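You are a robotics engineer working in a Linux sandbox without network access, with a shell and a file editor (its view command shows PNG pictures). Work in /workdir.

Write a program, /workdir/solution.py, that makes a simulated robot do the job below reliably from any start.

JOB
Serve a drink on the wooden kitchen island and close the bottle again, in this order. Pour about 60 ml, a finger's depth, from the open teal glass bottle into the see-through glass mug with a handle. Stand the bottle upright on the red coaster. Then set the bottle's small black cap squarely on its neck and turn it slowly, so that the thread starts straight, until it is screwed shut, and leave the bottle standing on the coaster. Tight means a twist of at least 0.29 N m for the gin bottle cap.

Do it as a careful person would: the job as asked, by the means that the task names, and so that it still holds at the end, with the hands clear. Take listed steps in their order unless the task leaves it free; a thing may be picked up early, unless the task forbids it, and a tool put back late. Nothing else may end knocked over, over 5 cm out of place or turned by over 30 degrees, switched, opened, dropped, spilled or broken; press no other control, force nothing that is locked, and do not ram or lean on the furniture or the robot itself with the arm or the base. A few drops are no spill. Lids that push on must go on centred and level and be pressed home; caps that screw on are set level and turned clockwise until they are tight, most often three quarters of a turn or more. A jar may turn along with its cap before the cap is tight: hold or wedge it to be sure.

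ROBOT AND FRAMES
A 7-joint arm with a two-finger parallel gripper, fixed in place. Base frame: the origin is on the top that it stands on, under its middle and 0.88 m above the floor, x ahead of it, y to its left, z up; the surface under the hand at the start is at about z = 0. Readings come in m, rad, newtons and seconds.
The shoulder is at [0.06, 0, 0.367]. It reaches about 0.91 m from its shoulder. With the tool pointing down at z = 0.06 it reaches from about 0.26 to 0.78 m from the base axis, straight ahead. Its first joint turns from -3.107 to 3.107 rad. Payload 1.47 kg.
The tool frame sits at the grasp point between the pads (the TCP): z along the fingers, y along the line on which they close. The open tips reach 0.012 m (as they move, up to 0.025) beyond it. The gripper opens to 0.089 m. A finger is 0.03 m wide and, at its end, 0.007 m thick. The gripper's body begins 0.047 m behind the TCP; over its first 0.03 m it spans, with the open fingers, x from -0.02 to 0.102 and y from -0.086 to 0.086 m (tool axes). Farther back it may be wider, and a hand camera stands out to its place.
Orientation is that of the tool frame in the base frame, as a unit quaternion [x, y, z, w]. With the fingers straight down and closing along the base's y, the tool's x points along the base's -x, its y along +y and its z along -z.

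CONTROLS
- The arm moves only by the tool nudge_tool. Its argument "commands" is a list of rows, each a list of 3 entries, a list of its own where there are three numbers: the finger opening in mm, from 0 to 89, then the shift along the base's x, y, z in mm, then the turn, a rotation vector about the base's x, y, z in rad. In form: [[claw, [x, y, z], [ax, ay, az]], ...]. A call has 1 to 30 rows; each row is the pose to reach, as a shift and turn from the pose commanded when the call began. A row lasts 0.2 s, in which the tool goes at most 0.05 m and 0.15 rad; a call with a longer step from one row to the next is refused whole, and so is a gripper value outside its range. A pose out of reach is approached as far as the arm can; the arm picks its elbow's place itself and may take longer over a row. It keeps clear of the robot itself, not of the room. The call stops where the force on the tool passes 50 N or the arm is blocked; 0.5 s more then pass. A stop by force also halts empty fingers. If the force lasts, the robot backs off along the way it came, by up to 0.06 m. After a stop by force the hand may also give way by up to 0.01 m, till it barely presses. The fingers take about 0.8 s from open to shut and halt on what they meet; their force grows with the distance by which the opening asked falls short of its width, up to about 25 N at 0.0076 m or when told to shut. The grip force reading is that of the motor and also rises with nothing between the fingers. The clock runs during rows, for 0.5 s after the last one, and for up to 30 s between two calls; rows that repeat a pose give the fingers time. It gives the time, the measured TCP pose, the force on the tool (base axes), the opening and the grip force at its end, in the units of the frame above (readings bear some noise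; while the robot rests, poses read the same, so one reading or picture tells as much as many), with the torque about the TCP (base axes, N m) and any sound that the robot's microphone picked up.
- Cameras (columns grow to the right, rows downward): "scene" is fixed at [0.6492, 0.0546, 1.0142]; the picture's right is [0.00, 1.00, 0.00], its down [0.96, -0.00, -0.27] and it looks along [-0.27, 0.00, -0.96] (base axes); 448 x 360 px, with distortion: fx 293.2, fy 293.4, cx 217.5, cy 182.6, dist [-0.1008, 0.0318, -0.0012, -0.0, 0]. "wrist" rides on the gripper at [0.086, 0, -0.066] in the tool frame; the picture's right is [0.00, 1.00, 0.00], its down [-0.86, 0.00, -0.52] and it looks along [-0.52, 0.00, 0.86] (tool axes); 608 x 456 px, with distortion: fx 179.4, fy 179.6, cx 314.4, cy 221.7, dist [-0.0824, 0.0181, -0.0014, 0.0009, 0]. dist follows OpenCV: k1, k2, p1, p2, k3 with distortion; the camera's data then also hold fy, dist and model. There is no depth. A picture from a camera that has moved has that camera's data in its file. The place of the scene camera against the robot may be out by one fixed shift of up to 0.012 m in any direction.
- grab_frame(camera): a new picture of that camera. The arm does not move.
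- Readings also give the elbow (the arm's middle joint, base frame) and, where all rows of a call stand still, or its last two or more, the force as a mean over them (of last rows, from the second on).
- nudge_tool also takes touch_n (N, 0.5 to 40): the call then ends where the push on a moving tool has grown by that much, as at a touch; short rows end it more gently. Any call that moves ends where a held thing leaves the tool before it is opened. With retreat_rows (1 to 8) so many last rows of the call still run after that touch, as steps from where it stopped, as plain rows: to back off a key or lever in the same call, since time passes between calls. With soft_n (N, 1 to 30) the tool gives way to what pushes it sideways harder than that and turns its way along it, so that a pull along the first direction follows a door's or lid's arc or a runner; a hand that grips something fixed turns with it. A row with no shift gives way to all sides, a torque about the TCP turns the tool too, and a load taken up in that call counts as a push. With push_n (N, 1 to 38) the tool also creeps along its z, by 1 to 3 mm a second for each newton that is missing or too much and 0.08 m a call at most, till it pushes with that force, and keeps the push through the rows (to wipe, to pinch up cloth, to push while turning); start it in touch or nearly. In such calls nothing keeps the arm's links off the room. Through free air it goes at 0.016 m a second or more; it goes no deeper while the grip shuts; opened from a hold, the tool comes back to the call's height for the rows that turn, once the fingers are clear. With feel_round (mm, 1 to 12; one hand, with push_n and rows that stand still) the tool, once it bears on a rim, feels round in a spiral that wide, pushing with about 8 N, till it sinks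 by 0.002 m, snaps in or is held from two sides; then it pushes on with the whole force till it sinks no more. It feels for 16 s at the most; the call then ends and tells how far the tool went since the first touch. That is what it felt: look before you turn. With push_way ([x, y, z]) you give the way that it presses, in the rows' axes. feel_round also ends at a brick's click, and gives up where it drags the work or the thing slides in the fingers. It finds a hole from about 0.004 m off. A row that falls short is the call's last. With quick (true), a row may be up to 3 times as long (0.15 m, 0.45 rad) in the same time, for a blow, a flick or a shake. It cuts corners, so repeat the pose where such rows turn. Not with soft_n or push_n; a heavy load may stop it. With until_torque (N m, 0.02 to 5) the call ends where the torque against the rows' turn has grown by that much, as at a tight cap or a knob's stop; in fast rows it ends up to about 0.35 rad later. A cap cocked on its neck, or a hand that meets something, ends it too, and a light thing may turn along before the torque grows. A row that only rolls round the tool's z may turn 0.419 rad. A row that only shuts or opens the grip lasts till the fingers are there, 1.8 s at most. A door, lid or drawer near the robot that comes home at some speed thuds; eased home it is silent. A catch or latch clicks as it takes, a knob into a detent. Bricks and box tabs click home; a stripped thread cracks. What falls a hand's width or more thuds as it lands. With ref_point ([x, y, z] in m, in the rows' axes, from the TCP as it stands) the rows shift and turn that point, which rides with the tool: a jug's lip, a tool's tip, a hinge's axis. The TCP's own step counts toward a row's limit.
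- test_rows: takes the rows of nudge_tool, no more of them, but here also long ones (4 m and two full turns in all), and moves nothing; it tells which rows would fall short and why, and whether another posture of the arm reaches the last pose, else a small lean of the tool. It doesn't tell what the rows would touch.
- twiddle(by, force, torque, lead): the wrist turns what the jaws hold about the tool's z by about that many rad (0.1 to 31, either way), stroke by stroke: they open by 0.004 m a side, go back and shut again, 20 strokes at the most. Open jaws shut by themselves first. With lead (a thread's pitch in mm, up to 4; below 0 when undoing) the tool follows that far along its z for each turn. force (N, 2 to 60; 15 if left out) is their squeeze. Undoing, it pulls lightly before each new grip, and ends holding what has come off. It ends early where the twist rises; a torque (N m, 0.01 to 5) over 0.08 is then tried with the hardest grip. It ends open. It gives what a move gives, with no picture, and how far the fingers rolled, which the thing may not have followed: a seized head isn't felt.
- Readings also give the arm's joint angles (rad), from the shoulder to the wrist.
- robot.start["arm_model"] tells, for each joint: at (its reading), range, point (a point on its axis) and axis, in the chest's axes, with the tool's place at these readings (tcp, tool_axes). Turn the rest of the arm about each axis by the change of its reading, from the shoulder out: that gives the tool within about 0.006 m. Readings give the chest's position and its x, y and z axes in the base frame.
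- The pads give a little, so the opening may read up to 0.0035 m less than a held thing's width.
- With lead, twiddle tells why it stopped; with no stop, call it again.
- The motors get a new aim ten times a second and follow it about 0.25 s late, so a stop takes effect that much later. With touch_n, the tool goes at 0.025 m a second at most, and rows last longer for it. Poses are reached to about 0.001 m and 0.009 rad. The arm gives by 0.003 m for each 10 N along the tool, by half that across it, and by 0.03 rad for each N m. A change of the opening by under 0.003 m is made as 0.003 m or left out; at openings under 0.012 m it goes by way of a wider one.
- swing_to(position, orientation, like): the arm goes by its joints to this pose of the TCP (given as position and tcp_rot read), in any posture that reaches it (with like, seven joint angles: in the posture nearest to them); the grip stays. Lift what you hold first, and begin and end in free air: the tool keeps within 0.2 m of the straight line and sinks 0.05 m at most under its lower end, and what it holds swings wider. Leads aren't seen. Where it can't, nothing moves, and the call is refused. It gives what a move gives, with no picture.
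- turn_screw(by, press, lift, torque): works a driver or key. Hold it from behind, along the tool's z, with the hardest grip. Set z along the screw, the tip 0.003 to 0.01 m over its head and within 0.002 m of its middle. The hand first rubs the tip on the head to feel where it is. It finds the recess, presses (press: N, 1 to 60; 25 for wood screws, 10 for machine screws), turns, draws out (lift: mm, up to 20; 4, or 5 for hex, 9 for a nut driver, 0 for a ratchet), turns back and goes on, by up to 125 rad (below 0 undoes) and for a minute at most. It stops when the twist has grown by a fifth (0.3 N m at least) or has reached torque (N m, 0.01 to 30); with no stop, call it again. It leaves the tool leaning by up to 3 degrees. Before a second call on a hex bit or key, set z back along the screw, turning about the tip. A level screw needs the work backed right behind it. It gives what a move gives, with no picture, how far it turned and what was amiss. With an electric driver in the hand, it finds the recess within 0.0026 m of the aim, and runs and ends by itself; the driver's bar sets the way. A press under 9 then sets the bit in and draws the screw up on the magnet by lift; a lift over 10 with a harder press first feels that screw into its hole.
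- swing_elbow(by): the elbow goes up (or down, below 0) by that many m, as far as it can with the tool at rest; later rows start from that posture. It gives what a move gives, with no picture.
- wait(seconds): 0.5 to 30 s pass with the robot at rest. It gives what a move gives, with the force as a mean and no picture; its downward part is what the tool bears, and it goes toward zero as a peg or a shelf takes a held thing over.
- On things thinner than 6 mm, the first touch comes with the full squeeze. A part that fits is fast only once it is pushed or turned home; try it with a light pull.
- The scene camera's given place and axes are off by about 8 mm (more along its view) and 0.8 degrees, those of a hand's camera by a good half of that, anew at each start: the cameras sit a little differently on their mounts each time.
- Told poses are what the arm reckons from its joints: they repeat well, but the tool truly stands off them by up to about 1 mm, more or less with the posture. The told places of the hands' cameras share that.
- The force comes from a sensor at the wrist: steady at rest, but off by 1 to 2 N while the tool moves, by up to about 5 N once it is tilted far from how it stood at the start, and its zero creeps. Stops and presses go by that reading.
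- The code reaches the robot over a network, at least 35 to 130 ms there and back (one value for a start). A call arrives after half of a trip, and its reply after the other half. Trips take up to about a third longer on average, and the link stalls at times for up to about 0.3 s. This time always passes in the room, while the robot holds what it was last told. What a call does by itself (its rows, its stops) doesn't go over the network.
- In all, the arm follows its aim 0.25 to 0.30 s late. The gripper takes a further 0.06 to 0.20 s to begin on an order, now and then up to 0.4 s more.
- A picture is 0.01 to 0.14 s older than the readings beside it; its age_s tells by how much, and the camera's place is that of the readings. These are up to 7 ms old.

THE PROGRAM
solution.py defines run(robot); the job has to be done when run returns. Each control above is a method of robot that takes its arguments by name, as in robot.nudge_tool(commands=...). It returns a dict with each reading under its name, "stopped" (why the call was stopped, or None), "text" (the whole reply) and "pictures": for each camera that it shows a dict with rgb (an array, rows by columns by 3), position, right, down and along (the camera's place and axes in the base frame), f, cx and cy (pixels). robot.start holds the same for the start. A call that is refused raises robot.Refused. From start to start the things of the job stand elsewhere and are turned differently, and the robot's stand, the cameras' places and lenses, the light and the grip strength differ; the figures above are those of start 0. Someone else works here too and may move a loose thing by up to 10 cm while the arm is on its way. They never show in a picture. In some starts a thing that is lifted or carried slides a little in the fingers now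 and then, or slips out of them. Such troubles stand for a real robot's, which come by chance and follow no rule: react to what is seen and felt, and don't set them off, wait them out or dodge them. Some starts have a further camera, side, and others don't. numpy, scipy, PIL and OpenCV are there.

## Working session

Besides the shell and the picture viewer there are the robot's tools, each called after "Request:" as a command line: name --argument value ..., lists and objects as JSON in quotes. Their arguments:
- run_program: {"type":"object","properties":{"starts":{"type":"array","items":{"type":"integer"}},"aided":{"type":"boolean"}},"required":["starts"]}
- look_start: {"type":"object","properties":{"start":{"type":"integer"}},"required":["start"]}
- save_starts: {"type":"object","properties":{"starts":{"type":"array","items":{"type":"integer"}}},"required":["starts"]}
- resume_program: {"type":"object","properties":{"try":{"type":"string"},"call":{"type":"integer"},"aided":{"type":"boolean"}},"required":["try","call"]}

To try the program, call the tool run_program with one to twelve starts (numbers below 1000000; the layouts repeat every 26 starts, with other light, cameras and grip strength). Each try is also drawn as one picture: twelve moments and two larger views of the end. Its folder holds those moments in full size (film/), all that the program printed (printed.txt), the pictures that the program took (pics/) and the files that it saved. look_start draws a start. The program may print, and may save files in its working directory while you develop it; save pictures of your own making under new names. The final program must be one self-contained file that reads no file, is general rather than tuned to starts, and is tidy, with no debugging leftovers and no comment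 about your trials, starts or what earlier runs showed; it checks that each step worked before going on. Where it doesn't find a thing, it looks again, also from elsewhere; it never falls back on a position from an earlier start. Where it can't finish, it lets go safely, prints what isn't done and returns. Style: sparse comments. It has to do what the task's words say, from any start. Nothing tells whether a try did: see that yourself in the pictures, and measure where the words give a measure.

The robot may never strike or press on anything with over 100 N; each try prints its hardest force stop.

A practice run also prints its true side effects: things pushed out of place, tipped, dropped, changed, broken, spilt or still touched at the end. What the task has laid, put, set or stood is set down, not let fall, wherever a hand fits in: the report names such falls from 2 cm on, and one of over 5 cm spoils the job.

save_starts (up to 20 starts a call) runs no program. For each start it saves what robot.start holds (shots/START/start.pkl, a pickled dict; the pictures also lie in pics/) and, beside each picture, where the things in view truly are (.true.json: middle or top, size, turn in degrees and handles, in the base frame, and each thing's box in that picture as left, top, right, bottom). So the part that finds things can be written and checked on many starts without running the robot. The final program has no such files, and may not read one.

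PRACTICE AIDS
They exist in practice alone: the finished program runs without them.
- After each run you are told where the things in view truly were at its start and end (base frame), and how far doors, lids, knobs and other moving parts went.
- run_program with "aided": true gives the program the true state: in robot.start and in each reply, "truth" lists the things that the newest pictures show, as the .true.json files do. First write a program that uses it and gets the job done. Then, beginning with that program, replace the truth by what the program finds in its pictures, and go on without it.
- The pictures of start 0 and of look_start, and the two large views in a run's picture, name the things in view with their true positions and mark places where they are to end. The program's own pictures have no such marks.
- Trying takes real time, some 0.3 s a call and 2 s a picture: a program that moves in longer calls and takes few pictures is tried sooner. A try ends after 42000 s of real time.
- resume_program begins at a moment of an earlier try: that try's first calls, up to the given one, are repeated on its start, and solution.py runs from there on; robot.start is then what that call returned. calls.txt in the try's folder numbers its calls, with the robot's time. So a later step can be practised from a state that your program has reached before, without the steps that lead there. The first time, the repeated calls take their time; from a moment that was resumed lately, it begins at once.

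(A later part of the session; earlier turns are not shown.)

```bash
cd /workdir && ls && cat build.sh && wc -l src/* && cat src/a_geo.py src/b_arm.py
```

```text
base.py
build.sh
cal.pkl
cam.py
data.py
ed.py
kin.py
load.py
mont.py
old
pics
runs
shots
sl.sh
solution.py
src
start0
t_a.py
t_b.py
t_c.py
t_cal.py
t_caps.py
t_diag.py
t_edge.py
t_find.py
t_fing.py
t_h.py
t_h2.py
t_hc.py
t_k.py
t_m.py
t_n.py
t_noise.py
t_p2.py
t_p3.py
t_plan.py
t_prof.py
t_r.py
t_shape.py
t_slide.py
t_sv.py
t_tint.py
t_turn.py
t_x.py
t_z.py
view
# usage: sh build.sh final | sh build.sh STOP_AT SKIP
cat src/a_geo.py src/b_arm.py src/c_view.py src/d_shapes.py src/e_eyes.py src/f_job.py > solution.py
if [ "$1" != final ]; then printf '\n_STOP_AT,_SKIP="%s",%s\n' "$1" "${2:-0}" >> solution.py; cat src/z_log.py >> solution.py; fi
python3 -c "import ast;ast.parse(open('solution.py').read())"
   71 src/a_geo.py
  169 src/b_arm.py
   89 src/c_view.py
   66 src/d_shapes.py
   58 src/e_eyes.py
  568 src/f_job.py
   89 src/z_log.py
 1110 total
"""Pour a drink into the mug, stand the bottle on the coaster and screw its cap on."""
import copy

import cv2
import numpy as np
from scipy.spatial.transform import Rotation

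UP = np.array([0.0, 0.0, 1.0])
ALL_ROUND = np.arange(32) * np.pi / 16

# Shapes, as (radius, height) from the foot upwards.
BOTTLE = [(0.0394, 0.005), (0.0394, 0.168), (0.0143, 0.2095)]
MUG = [(0.038, 0.0), (0.038, 0.1)]
CAP = [(0.0175, 0.0), (0.0175, 0.024)]
NECK_RADIUS, NECK_TOP, RING_Z = 0.0135, 0.243, 0.217
COASTER_Z = 0.006


class Failed(Exception):
    pass


def rot(vector):
    return Rotation.from_rotvec(vector).as_matrix()


def rotvec(matrix):
    return Rotation.from_matrix(matrix).as_rotvec()


def level(angle):
    return np.stack([np.cos(angle), np.sin(angle), 0.0 * angle], -1)


def at(xy, z):
    return np.array([xy[0], xy[1], z])


def heading(way):
    return np.arctan2(way[1], way[0])


def wrapped(angle):
    return (angle + np.pi) % (2 * np.pi) - np.pi


def bearing(xy):
    return np.arctan2(xy[1], xy[0] - 0.06)


def leaning(yaw, lean):
    """Tool axes: fingers down, tipped by lean towards yaw, the camera on that side."""
    z = np.sin(lean) * level(yaw) - np.cos(lean) * UP
    x = np.cos(lean) * level(yaw) + np.sin(lean) * UP
    return np.c_[x, np.cross(z, x), z]


def sideways(yaw, roll=0.0):
    """Tool axes: fingers level along yaw, the camera on top, then rolled to the left."""
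    return leaning(yaw, np.pi / 2) @ rot([0, 0, -roll])


def tip_pose(x, y, yaw, lean, up=0.0):
    """The tool pose in which the fingers, shut on the cap, end just over this spot of the top, or higher by up."""
    axes = leaning(yaw, lean)
    return np.array([x, y, 0.0025 + 0.015 * abs(np.sin(lean)) + up]) - 0.023 * axes[:, 2], axes


def grid(centre, half, step):
    span = np.arange(-half, half + step / 2, step)
    return np.stack(np.meshgrid(span, span), -1).reshape(-1, 2) + np.asarray(centre)[:2]

# Balls (x, y, z, radius) that cover the hand and a held bottle, in the tool frame.
HAND_BALLS = np.array([
    [0, 0, -0.25, 0.06], [0, 0, -0.20, 0.055], [0, 0, -0.16, 0.05], [0, 0, -0.12, 0.045],
    [0, 0.04, -0.085, 0.04], [0, -0.04, -0.085, 0.04], [0, 0.06, -0.04, 0.025],
    [0, -0.06, -0.04, 0.025], [0, 0.045, -0.005, 0.017], [0, -0.045, -0.005, 0.017], [0.075, 0, -0.07, 0.035]])
BOTTLE_BALLS = np.array([[x, 0, 0, 0.047] for x in (-0.10, -0.06, -0.02, 0.02)])


class Arm:
    """The robot's readings and moves, and a model of its joints for planning."""

    def __init__(self, robot):
        self.robot = robot
        self.reading = robot.start
        self.claw = 89
        model = robot.start["arm_model"]
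        chest = np.array(robot.start["chest position"])
        self.zero = np.array(model["at"])
        self.range = np.array(model["range"])
        self.pivots = np.array(model["point"]) + chest
        self.hinges = np.array(model["axis"]) / np.linalg.norm(model["axis"], axis=1)[:, None]
        self.tool = np.array(model["tcp"]) + chest, rot(rotvec(np.array(model["tool_axes"]).T))

    position = property(lambda self: np.array(self.reading["position"]))
    axes = property(lambda self: Rotation.from_quat(self.reading["tcp_rot"]).as_matrix())
    joints = property(lambda self: np.array(self.reading["joint angles"]))
    width = property(lambda self: self.reading["gripper_width"])
    force = property(lambda self: np.array(self.reading["wrist_force"]))
    torque = property(lambda self: np.array(self.reading["wrist_torque"]))

    def chain(self, joints):
        turns = rot(self.hinges * (joints - self.zero)[:, None])
        axes, shift, pivots, hinges = np.eye(3), np.zeros(3), [], []
        for turn, pivot, hinge in zip(turns, self.pivots, self.hinges):
            pivots.append(axes @ pivot + shift)
            hinges.append(axes @ hinge)
            shift = shift + axes @ (pivot - turn @ pivot)
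            axes = axes @ turn
        return axes @ self.tool[0] + shift, axes @ self.tool[1], np.array(pivots), np.array(hinges)

    def solve(self, position, axes, seed):
        """Joint angles near seed that reach the pose with room to spare, or None."""
        joints, (low, high) = np.array(seed, float), (self.range + [0.06, -0.06]).T
        for _ in range(40):
            tcp, now, pivots, hinges = self.chain(joints)
            error = np.r_[position - tcp, 0.3 * rotvec(axes @ now.T)]
            if np.linalg.norm(error) < 5e-4:
                return joints if np.linalg.norm(pivots[4] - pivots[1]) < 0.635 else None
            jacobian = np.vstack([np.cross(hinges, tcp - pivots).T, 0.3 * hinges.T])
            for _ in range(2):
                step = jacobian.T @ np.linalg.solve(jacobian @ jacobian.T + 1e-4 * np.eye(6), error)
                jacobian[:, (joints >= high) & (step > 0) | (joints <= low) & (step < 0)] = 0
            joints = np.clip(joints + step * min(1, 0.3 / np.abs(step).max()), low, high)
        return None

    def posture(self, position, axes):
        """Joint angles with the elbow up and the wrist above the line of the fingers."""
        facing = bearing(position - 0.25 * axes[:, 2])
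        if axes[2, 2] > -0.4:
            aside = (facing - heading(axes[:, 2]) + 1) % (2 * np.pi) - 1
            roll = np.arctan2(axes[2, 1], axes[2, 0])
            seed = [facing, 0.9, 0, 1.6, 0.9 * (aside - np.pi), 0.8 + 0.5 * aside, 2.8 - roll]
        else:
            seed = [bearing(position), 0.1, 0, 1.9, 0, 1.0, wrapped(facing - heading(axes[:, 0]))]
        return self.solve(position, axes, seed)

    def balls(self, joints, with_bottle):
        tcp, axes, pivots, hinges = self.chain(joints)
        held = np.vstack([HAND_BALLS, BOTTLE_BALLS]) if with_bottle else HAND_BALLS
        forearm = pivots[4] - np.outer(np.linspace(0, 0.32, 9), hinges[4])
        return np.vstack([tcp + held[:, :3] @ axes.T, forearm]), np.r_[held[:, 3], 0.07, [0.055] * 8]

    def nudge(self, steps, **options):
        """Runs (shift, turn) rows; tells whether the call was stopped."""
        rows = [[self.claw, (1000 * np.asarray(shift, float)).tolist(), np.asarray(turn, float).tolist()]
                for shift, turn in steps]
        self.reading = self.robot.nudge_tool(commands=rows, **options)
        return bool(self.reading["stopped"])

    def follow(self, poses, pace=0.04, turn=0.14, **options):
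        """Goes through the poses; tells whether it was stopped on the way."""
        path, (last, last_axes) = [], (self.position, self.axes)
        for position, axes in poses:
            shift, twist = position - last, rotvec(axes @ last_axes.T)
            count = int(max(np.linalg.norm(shift) / pace, np.linalg.norm(twist) / turn)) + 1
            path += [(last + shift * k / count, rot(twist * k / count) @ last_axes) for k in range(1, count + 1)]
            last, last_axes = position, axes
        path += [] if options else path[-1:]
        origin, size = (self.position, self.axes), min(30, int(2.9 / turn))
        for first in range(0, len(path), size):
            part = path[first:first + size]
            if self.nudge([(p - origin[0], rotvec(a @ origin[1].T)) for p, a in part], **options):
                return True
            origin = part[-1]
        return False

    def travel(self, poses, **speeds):
        if self.follow(poses, **speeds) or np.linalg.norm(self.position - poses[-1][0]) > 0.015:
            raise Failed(self.reading["stopped"] or "the arm fell short of a move")

    def move(self, position, axes=None, **speeds):
        self.travel([(position, self.axes if axes is None else axes)], **speeds)

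    def settle(self, position, axes, within=0.0008):
        self.move(position, axes)
        for _ in range(3):
            if np.linalg.norm(self.position - position) > within:
                self.move(position, axes)

    def feel(self, position, axes, force, pace=0.004):
        """Goes slowly to the pose; tells whether it touched something first."""
        return self.follow([(position, axes)], pace=pace, touch_n=force)

    def spin_to(self, angle, rate=0.35):
        """Turns the last joint to this angle."""
        by = angle - self.joints[6]
        count = min(30, int(abs(by) / rate) + 1)
        self.nudge([((0, 0, 0), self.axes[:, 2] * by * k / count) for k in range(1, count + 1)])

    def swing(self, position, axes):
        joints = self.posture(position, axes)
        if joints is None:
            raise Failed("a pose is out of reach")
        for _ in range(3):
            try:
                self.reading = self.robot.swing_to(position=position.tolist(), like=joints.tolist(),
                                                   orientation=Rotation.from_matrix(axes).as_quat().tolist())
                break
            except self.robot.Refused:
                self.move(*self.chain((self.joints + joints) / 2)[:2])
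        if np.linalg.norm(self.position - position) > 0.015:
            raise Failed("the arm fell short of a swing")

    def grip(self, opening):
        self.claw = opening
        self.nudge([((0, 0, 0), (0, 0, 0))] * 2)

    def weigh(self, seconds=0.5):
        """The time and the weight that the tool bears."""
        self.reading = self.robot.wait(seconds=seconds)
        return self.reading["time_s"], -self.reading["mean force"][2]


class Room:
    """The island's edge, and what the arm has to keep clear of."""

    def __init__(self, yaw, offset):
        self.yaw, self.offset = yaw, offset
        self.along, self.out = level(yaw), level(yaw + np.pi / 2)

    def point(self, ahead, inset, z=0.0):
        return np.multiply.outer(ahead, self.along) + np.multiply.outer(self.offset - inset, self.out) + z * UP

    def inset(self, points):
        return self.offset - points[..., :2] @ self.out[:2]

    def clearance(self, centres, radii, posts):
        """The least gap to upright posts (xy, radius, height), the robot's stand and the kitchen things."""
        z, inset = centres[:, 2], self.inset(centres)
        gaps = [np.linalg.norm(np.maximum(centres - [0.14, 0.23, 0.11], 0), axis=1)]
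        for start, height in ((0.26, 0.14), (0.40, 0.42)):
            gaps.append(np.hypot(np.maximum(start - inset, 0), np.maximum(z - height, 0)))
        for xy, radius, height in [*posts, ((0.03, 0), 0.11, 0.45), ((-0.1, 0.18), 0.04, 1.0)]:
            aside = np.linalg.norm(centres[:, :2] - xy, axis=1) - radius
            gaps.append(np.hypot(np.maximum(aside, 0), np.maximum(z - height, 0)))
        over_top = np.hypot(np.minimum(inset, 0), np.maximum(z, 0)) - radii
        return min((np.array(gaps) - radii).min(), 3 * over_top.min())
```

```bash
cd /workdir && cat src/c_view.py src/d_shapes.py
```

```text
class View:
    """A picture, as the logarithm of its colours, with its camera."""

    def __init__(self, data):
        self.log = np.log(cv2.GaussianBlur(data["rgb"].astype(np.float32), (0, 0), 0.6) + 12)
        self.axes = np.array([data["right"], data["down"], data["along"]], float).T
        self.position = np.array(data["position"], float)
        self.focal = np.array([data["f"], data.get("fy", data["f"])])
        self.centre = np.array([data["cx"], data["cy"]])
        self.dist = data.get("dist", np.zeros(5))

    def placed(self, position, axes):
        view = copy.copy(self)
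        view.position, view.axes = position, axes
        return view

    def pixels(self, points):
        local = (points - self.position) @ self.axes
        x, y = np.moveaxis(np.clip(local[..., :2] / np.maximum(local[..., 2:], 1e-6), -4, 4), -1, 0)
        k1, k2, p1, p2, k3 = self.dist
        r = x * x + y * y
        gain = 1 + r * (k1 + r * (k2 + r * k3))
        bent = [x * gain + 2 * p1 * x * y + p2 * (r + 2 * x * x), y * gain + 2 * p2 * x * y + p1 * (r + 2 * y * y)]
        return np.stack(bent, -1) * self.focal + self.centre

    def colours(self, points):
        u, v = np.moveaxis(self.pixels(points).astype(np.float32), -1, 0)
        return cv2.remap(self.log, u, v, cv2.INTER_LINEAR, borderValue=(np.nan,) * 3)

    def sides(self, points, normals, gap):
        """The colours just inside and just outside an outline."""
        pixel = np.linalg.norm(points - self.position, axis=-1, keepdims=True) / self.focal[0]
        offset = np.maximum(gap, 1.2 * pixel) * normals / np.linalg.norm(normals, axis=-1, keepdims=True)
        return self.colours(points - offset), self.colours(points + offset)

    def rim(self, feet, radius, height, angles):
        """Points of level circles, and their outward normals across the line of sight."""
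        radial = level(angles)
        points = feet[:, None] + np.expand_dims(radius, -1) * radial + np.expand_dims(height, -1) * UP
        sight = points - self.position
        lift = -np.sign(sight[..., 2:]) * np.sum(radial * sight, -1, keepdims=True)
        return points, radial * np.abs(sight[..., 2:]) + lift * UP

    def outline(self, feet, profile):
        """Points and normals on the silhouettes of round things, and which of them show."""
        towards = self.position - feet
        facing = np.arctan2(towards[:, 1:2], towards[:, :1])
        distance = np.hypot(towards[:, 1:2], towards[:, :1])
        share = np.linspace(0.06, 0.94, 8)
        parts, before = [], 0 * facing
        for (r0, z0), (r1, z1) in zip(profile, profile[1:]):
            slope = (r1 - r0) / (z1 - z0)
            grazing = np.arccos(np.clip((r0 + slope * (towards[:, 2:] - z0)) / distance, -1, 1))
            for side in (-1, 1):
                flank = self.rim(feet, r0 + (r1 - r0) * share, z0 + (z1 - z0) * share, facing + side * grazing)[0]
                normals = level(facing + side * grazing + 0 * share) - slope * UP
                parts.append((flank, normals, np.repeat(np.sin(grazing) > 0.05, 8, 1)))
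                arc = self.rim(feet, r0, z0, facing + side * (before + (grazing - before) * share))
                parts.append((*arc, np.repeat(grazing - before > 0.05, 8, 1)))
            before = grazing
        top = self.rim(feet, *profile[-1], facing + np.pi + (np.pi - before) * np.linspace(-0.95, 0.95, 16))
        parts.append((*top, np.repeat(before < 3, 16, 1)))
        return [np.concatenate(part, 1) for part in zip(*parts)]


def search(score, centre, half, step, finest):
    """The parameters near centre at which score(candidates, step) is highest, from coarse to fine."""
    centre, half = np.array(centre, float), np.array(half, float) * np.ones(len(centre))
    while True:
        spans = [step * np.arange(-count, count + 1) for count in np.round(half / step)]
        candidates = centre + np.stack(np.meshgrid(*spans), -1).reshape(-1, len(centre))
        values = np.concatenate([score(candidates[k:k + 4000], step) for k in range(0, len(candidates), 4000)])
        centre = candidates[values.argmax()]
        if step <= finest:
            return centre, values.max()
        half, step = np.minimum(half, 2 * step), step / 2.5


def finger_edges():
    """Points on the outline of the open fingers and their outward normals, in the tool frame."""
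    edges = [((-0.015, 0.0444, -0.014), (-0.015, 0.0444, 0.009), (0, -1, 0), 8),
             ((-0.012, 0.0444, 0.012), (0.011, 0.0444, 0.012), (0, -1, 0), 8),
             ((0.015, 0.0464, 0.012), (0.015, 0.0504, 0.012), (0.8, 0, 0.6), 5),
             ((0.015, 0.0516, 0.010), (0.015, 0.0516, 0.001), (0, 1, 0), 6)]
    points = np.vstack([np.linspace(start, end, count) for start, end, _, count in edges])
    normals = np.vstack([[normal] * count for _, _, normal, count in edges])
    return np.vstack([points, points * [1, -1, 1]]), np.vstack([normals, normals * [1, -1, 1]])


def soft_mean(values, weights=None):
    return np.average(np.nan_to_num(np.tanh(values)), -1, weights)


def outline_step(view, feet, profile, gap):
    points, normals, shown = view.outline(feet, profile)
    inside, outside = view.sides(points, normals, gap)
    return inside - outside, shown


def bottle_score(view, feet, gap):
    step, shown = outline_step(view, feet, BOTTLE, gap)
    return soft_mean(step @ [-4, 4, 0], shown)


def mug_score(view, feet, gap):
    step, shown = outline_step(view, feet, MUG, gap)
    return soft_mean(step @ [-1.5, -1.5, -1.5] - 6 * np.abs(step @ [1, -1, 0]), shown)


def cap_score(view, feet, gap):
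    step, shown = outline_step(view, feet, CAP, gap)
    return soft_mean(step @ [-1.2, 0, 0], shown)


def cap_fit(views, near, end):
    """Fits a cap with one end along end, towards the camera; tells the score, its spot and its closed end."""
    axes = np.eye(3) if end[2] else leaning(heading(end), np.pi / 2)
    views = [view.placed(view.position @ axes, axes.T @ view.axes) for view in views]
    offset = (0.012 if end[2] else 0.0175) * UP - 0.012 * end

    def feet(spots):
        return (np.c_[spots, np.zeros(len(spots))] + offset) @ axes

    spot, value = search(lambda spots, gap: sum(cap_score(view, feet(spots), gap) for view in views),
                         near, 0.015, 0.003, 0.0005)
    view, foot = views[-1], feet(spot[None])
    front = heading(view.position - foot[0]) + np.linspace(-0.9, 0.9, 16)
    face, rim, flank = (np.median(view.colours(view.rim(foot, *circle)[0])[0], 0).mean() for circle in
                        ((0.01, 0.024, ALL_ROUND), (0.0162, 0.024, front), (0.0175, 0.012, front)))
    hollow = rim + flank - 2 * face > 1.6
    return value, spot, -end if hollow else end


def coaster_score(view, feet, gap):
    inside, outside = (view.colours(view.rim(feet, radius, COASTER_Z, ALL_ROUND)[0])
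                       for radius in (0.044 - gap, 0.064 + gap))
    return soft_mean((inside - outside) @ [3, -3, 0])


def neck_score(view, feet, gap):
    """The inner edge of the dark ring round the neck, seen from above."""
    inside, outside = view.sides(*view.rim(feet, NECK_RADIUS, RING_Z + 0.001, ALL_ROUND), gap)
    return soft_mean((inside - outside) @ [1, 1, 0])


def ring_score(view, feet, gap):
    """The same ring as a dark band, seen from close by."""
    points, normals = view.rim(feet, 0.015, RING_Z, ALL_ROUND)
    band, around = view.sides(points, normals, 0.0012 - gap), view.sides(points, normals, 0.0012 + gap)
    return sum(soft_mean(1.5 * (light - dark)[..., 1]) for dark, light in zip(band, around)) / 2


SCORES = {"coaster": coaster_score, "bottle": bottle_score, "cap": cap_score, "mug": mug_score}
```

```bash
cd /workdir && cat src/e_eyes.py src/z_log.py
```

```text
class Eyes:
    """The cameras. The open fingers tell where the wrist camera truly sits on its mount."""

    def __init__(self, arm):
        self.arm = arm
        view = View(arm.robot.start["pictures"]["wrist"])
        self.mount, self.mount_axes = arm.axes.T @ (view.position - arm.position), arm.axes.T @ view.axes
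        self.wrist_shift, self.scene_shift, self.finger_fit = np.zeros(3), np.zeros(3), -1

    def grab(self, camera):
        return View(self.arm.robot.grab_frame(camera=camera)["pictures"][camera])

    def calibrate(self, view):
        points, normals = finger_edges()

        def score(shifts, gap):
            inside, outside = view.sides(points - (shifts @ view.axes.T)[:, None], normals, gap)
            return soft_mean((outside - inside) @ [1.5, 0, -0.75])

        shift, fit = search(score, [0, 0, 0.012], [0.014, 0.014, 0.024], 0.002, 0.0002)
        if fit > self.finger_fit:
            self.wrist_shift, self.finger_fit = view.axes @ shift, fit

    def wrist(self, pose=None):
        """A new picture of the wrist camera, with the tool where it is or at the pose given."""
        view = self.grab("wrist")
        if self.arm.width > 0.088:
            self.calibrate(view.placed(self.mount, self.mount_axes))
        position, axes = pose or (self.arm.position, self.arm.axes)
        return view.placed(position + axes @ (self.mount + self.wrist_shift), axes @ self.mount_axes)

    def scene(self):
        view = self.grab("scene")
        return view.placed(view.position + self.scene_shift, view.axes)

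    def island(self):
        """The island's edge, where its yellow wood meets the floor."""
        yaws, offsets = (a.ravel() for a in np.meshgrid(np.arange(-1.2, 1.2, 0.025), np.arange(0, 0.36, 0.008)))
        out = level(yaws + np.pi / 2)[:, None]
        edges = level(yaws)[:, None] * np.linspace(0.25, 0.9, 20)[:, None] + out * offsets[:, None, None]
        steps = [view.colours(edges - gap * out) - view.colours(edges + gap * out)
                 for view in (self.wrist(), self.scene()) for gap in (0.01, 0.03)]
        best = np.nan_to_num(np.clip(np.array(steps) @ [0, 1, -1], -0.2, 0.2)).mean((0, 2)).argmax()
        return Room(yaws[best], offsets[best])

    def held_ring(self, expected):
        """Where the neck ring of the held bottle is, in the tool frame."""
        axes = sideways(0.0)
        view, foot = self.wrist((np.zeros(3), axes)), axes @ expected - RING_Z * UP

        def score(feet, gap):
            doubt = 0.3 * np.tanh(np.linalg.norm(feet - foot, axis=1) / 0.02)
            return 2 * bottle_score(view, feet, gap) + ring_score(view, feet, gap) - doubt

        foot = search(score, foot - 0.036 * UP, [0.018, 0.002, 0.044], 0.002, 0.0004)[0]
        return axes.T @ (foot + RING_Z * UP) * [1, 0, 1]


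import pickle as _pk, sys as _sys, time as _time
class _Stop(Exception): pass
class _Logged:
    def __init__(s,robot):
        s.r=robot; s.start=robot.start; s.Refused=robot.Refused; s.T={}; s.meta=[]; s.last=robot.start; s.n=0; s.shown={}
        s.take(robot.start)
    def take(s,r):
        t=r.get('truth') or []
        if isinstance(t,dict): t=t.get('things',[])
        for a in t: s.T[a['name']]=a
    def __getattr__(s,name):
        def call(**kw):
            s.n+=1; r=getattr(s.r,name)(**kw); s.take(r)
            if name=='grab_frame':
                f=_sys._getframe(1); st=[]
                while f and len(st)<6: st.append(f.f_code.co_name); f=f.f_back
                if not s.meta: print('grab keys',list(r))
                s.meta.append(dict(n=s.n,cam=kw['camera'],stack=st,reading={k:s.last[k] for k in ('position','tcp_rot','gripper_width','time_s')},truth={k:s.T[k] for k in s.T if k in ('gin bottle','glass mug','coaster','gin bottle cap')}))
                _pk.dump(s.meta,open('meta.pkl','wb'))
                if 'position' in r and np.linalg.norm(np.subtract(r['position'],s.last['position']))>0.00015: print('   drift',np.subtract(r['position'],s.last['position']))
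                return r
            if 'position' not in r: return r
            s.last=r; out=''
            for k,n in (('gin bottle','B'),('glass mug','M'),('coaster','C'),('gin bottle cap','K')):
                if k in s.T:
                    a=s.T[k]; v=(tuple(a['centre']),a.get('yaw'),a.get('tilt'))
                    if s.shown.get(k)!=v:
                        s.shown[k]=v; out+=' %s%s y%s t%s'%(n,list(v[0]),v[1],v[2])
                        c=Rotation.from_quat(r['tcp_rot']).as_matrix().T@(np.array(v[0])-r['position'])
                        if np.linalg.norm(c)<0.06: out+=' in%s'%np.round(c*1000).astype(int).tolist()
            print(' #%d'%s.n,name[:5],r['time_s'],r['position'],'F',r.get('mean force',r['wrist_force']),'T',r['wrist_torque'],'w',r['gripper_width'],'g',r['grasp_force'],'q',np.round(r['joint angles'],2).tolist(),out,(r['stopped'] or '')[:70])
            return r
        return call
def _wrap(name):
    f=getattr(Job,name)
    def g(s,*a,**k):
        print('==',name)
        if name==_STOP_AT: raise _Stop()
        if name=='meter' and _SKIP: s.done.add(POUR); return
        try: return f(s,*a,**k)
        finally:
            if name=='meter': print('  poured',s.poured,'weight',s.weight)
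    setattr(Job,name,g)
for _n in 'survey take_bottle pour meter stand_bottle take_cap turn_cap set_cap screw_cap tighten let_go'.split(): _wrap(_n)
_loc=Job.locate
def _locate(s,score,views,near,reach,z=0.0,step=0.006,avoid=()):
    t=_time.process_time(); spot,v=_loc(s,score,views,near,reach,z,step,avoid)
    n=score.__name__[:-6]; T=s.arm.robot.T.get(dict(bottle='gin bottle',neck='gin bottle',mug='glass mug',coaster='coaster',cap='gin bottle cap')[n]); e=''
    if T: e='err %s'%np.round((spot-T['centre'][:2]+(0.015*level(np.radians(T['yaw']))[:2] if n=='mug' else 0))*1000,1)
    print('  >',_sys._getframe(2).f_code.co_name,n,np.round(spot,4),'%.2f'%v,np.round([score(w,at(spot,z)[None],0.001)[0] for w in views],2),e,'%.1fs'%(_time.process_time()-t),'fit %.2f'%s.eyes.finger_fit,np.round(s.eyes.wrist_shift*1000,1))
    return spot,v
Job.locate=_locate
_hr=Eyes.held_ring
def _held(s,e):
    r=_hr(s,e); print('  > ring',np.round(r*1000,1)); return r
Eyes.held_ring=_held
_ce=Job.cap_end
def _cap_end(s,views,lines):
    if len(lines)>1:
        sight=views[-1].position-at(s.place['cap'],0); v=[cap_fit(views,s.place['cap'],l*np.copysign(1,l@sight))[0]/len(views) for l in lines]
        print('  > up %.2f lying %.2f'%(v[0],max(v[1:])))
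    e=_ce(s,views,lines); K=s.arm.robot.T.get('gin bottle cap'); print('  > end',np.round(e,2),np.round(s.place['cap'],4),K and (K['centre'],K['yaw'],K['tilt'])); return e
Job.cap_end=_cap_end
def _flip(s):
    s.survey()
    if not getattr(s,'flipped',0):
        s.flipped=1; rng=np.random.default_rng(int(s.arm.robot.start['pictures']['scene']['rgb'].sum())); kind=rng.integers(3); print('KIND',kind)
        Job.cap_end=lambda s,v,l:l[0]
        for _ in range(3):
            s.come_over_cap(leaning(*s.cap_way(s.place['cap']))); s.refind('cap',[s.eyes.wrist()],0.42)
            st=s.turning_way(-UP); s.turn_cap(-UP)
            if st[0,3]<0: break
        if kind==0: s.turn_cap(level(st[-1,2]))
        if kind==1: s.turn_cap(level(st[-1,2]+rng.uniform(-1,1)*0+np.pi)); 
        if kind==2:
            to=s.place['cap']; a=s.arm; y=st[-1,2]; s.come_over_cap(leaning(y,0)); a.move(*tip_pose(*to,y,0,0.03)); a.feel(*tip_pose(*(to-0.003*level(y)[:2]),y,0),4); a.grip(0)
            y2=y+rng.uniform(0.4,2.9); a.travel([tip_pose(*to,k,0,0.02) for k in np.linspace(y,y2,5)]); a.feel(*tip_pose(*to,y2,0,-0.005),3); a.grip(89)
        Job.cap_end=_cap_end; print('NOW FIX')
    s.take_cap(); s.arm.robot.grab_frame(camera='wrist'); print('HELD',s.arm.robot.T.get('gin bottle cap')); s.let_go(); raise _Stop()
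if _STOP_AT=='flip': Job.work=_flip
_run=run
def run(robot):
    import traceback
    try: _run(_Logged(robot))
    except _Stop: pass
    except Exception: traceback.print_exc(file=_sys.stdout)
    print('\n'*2500)
```

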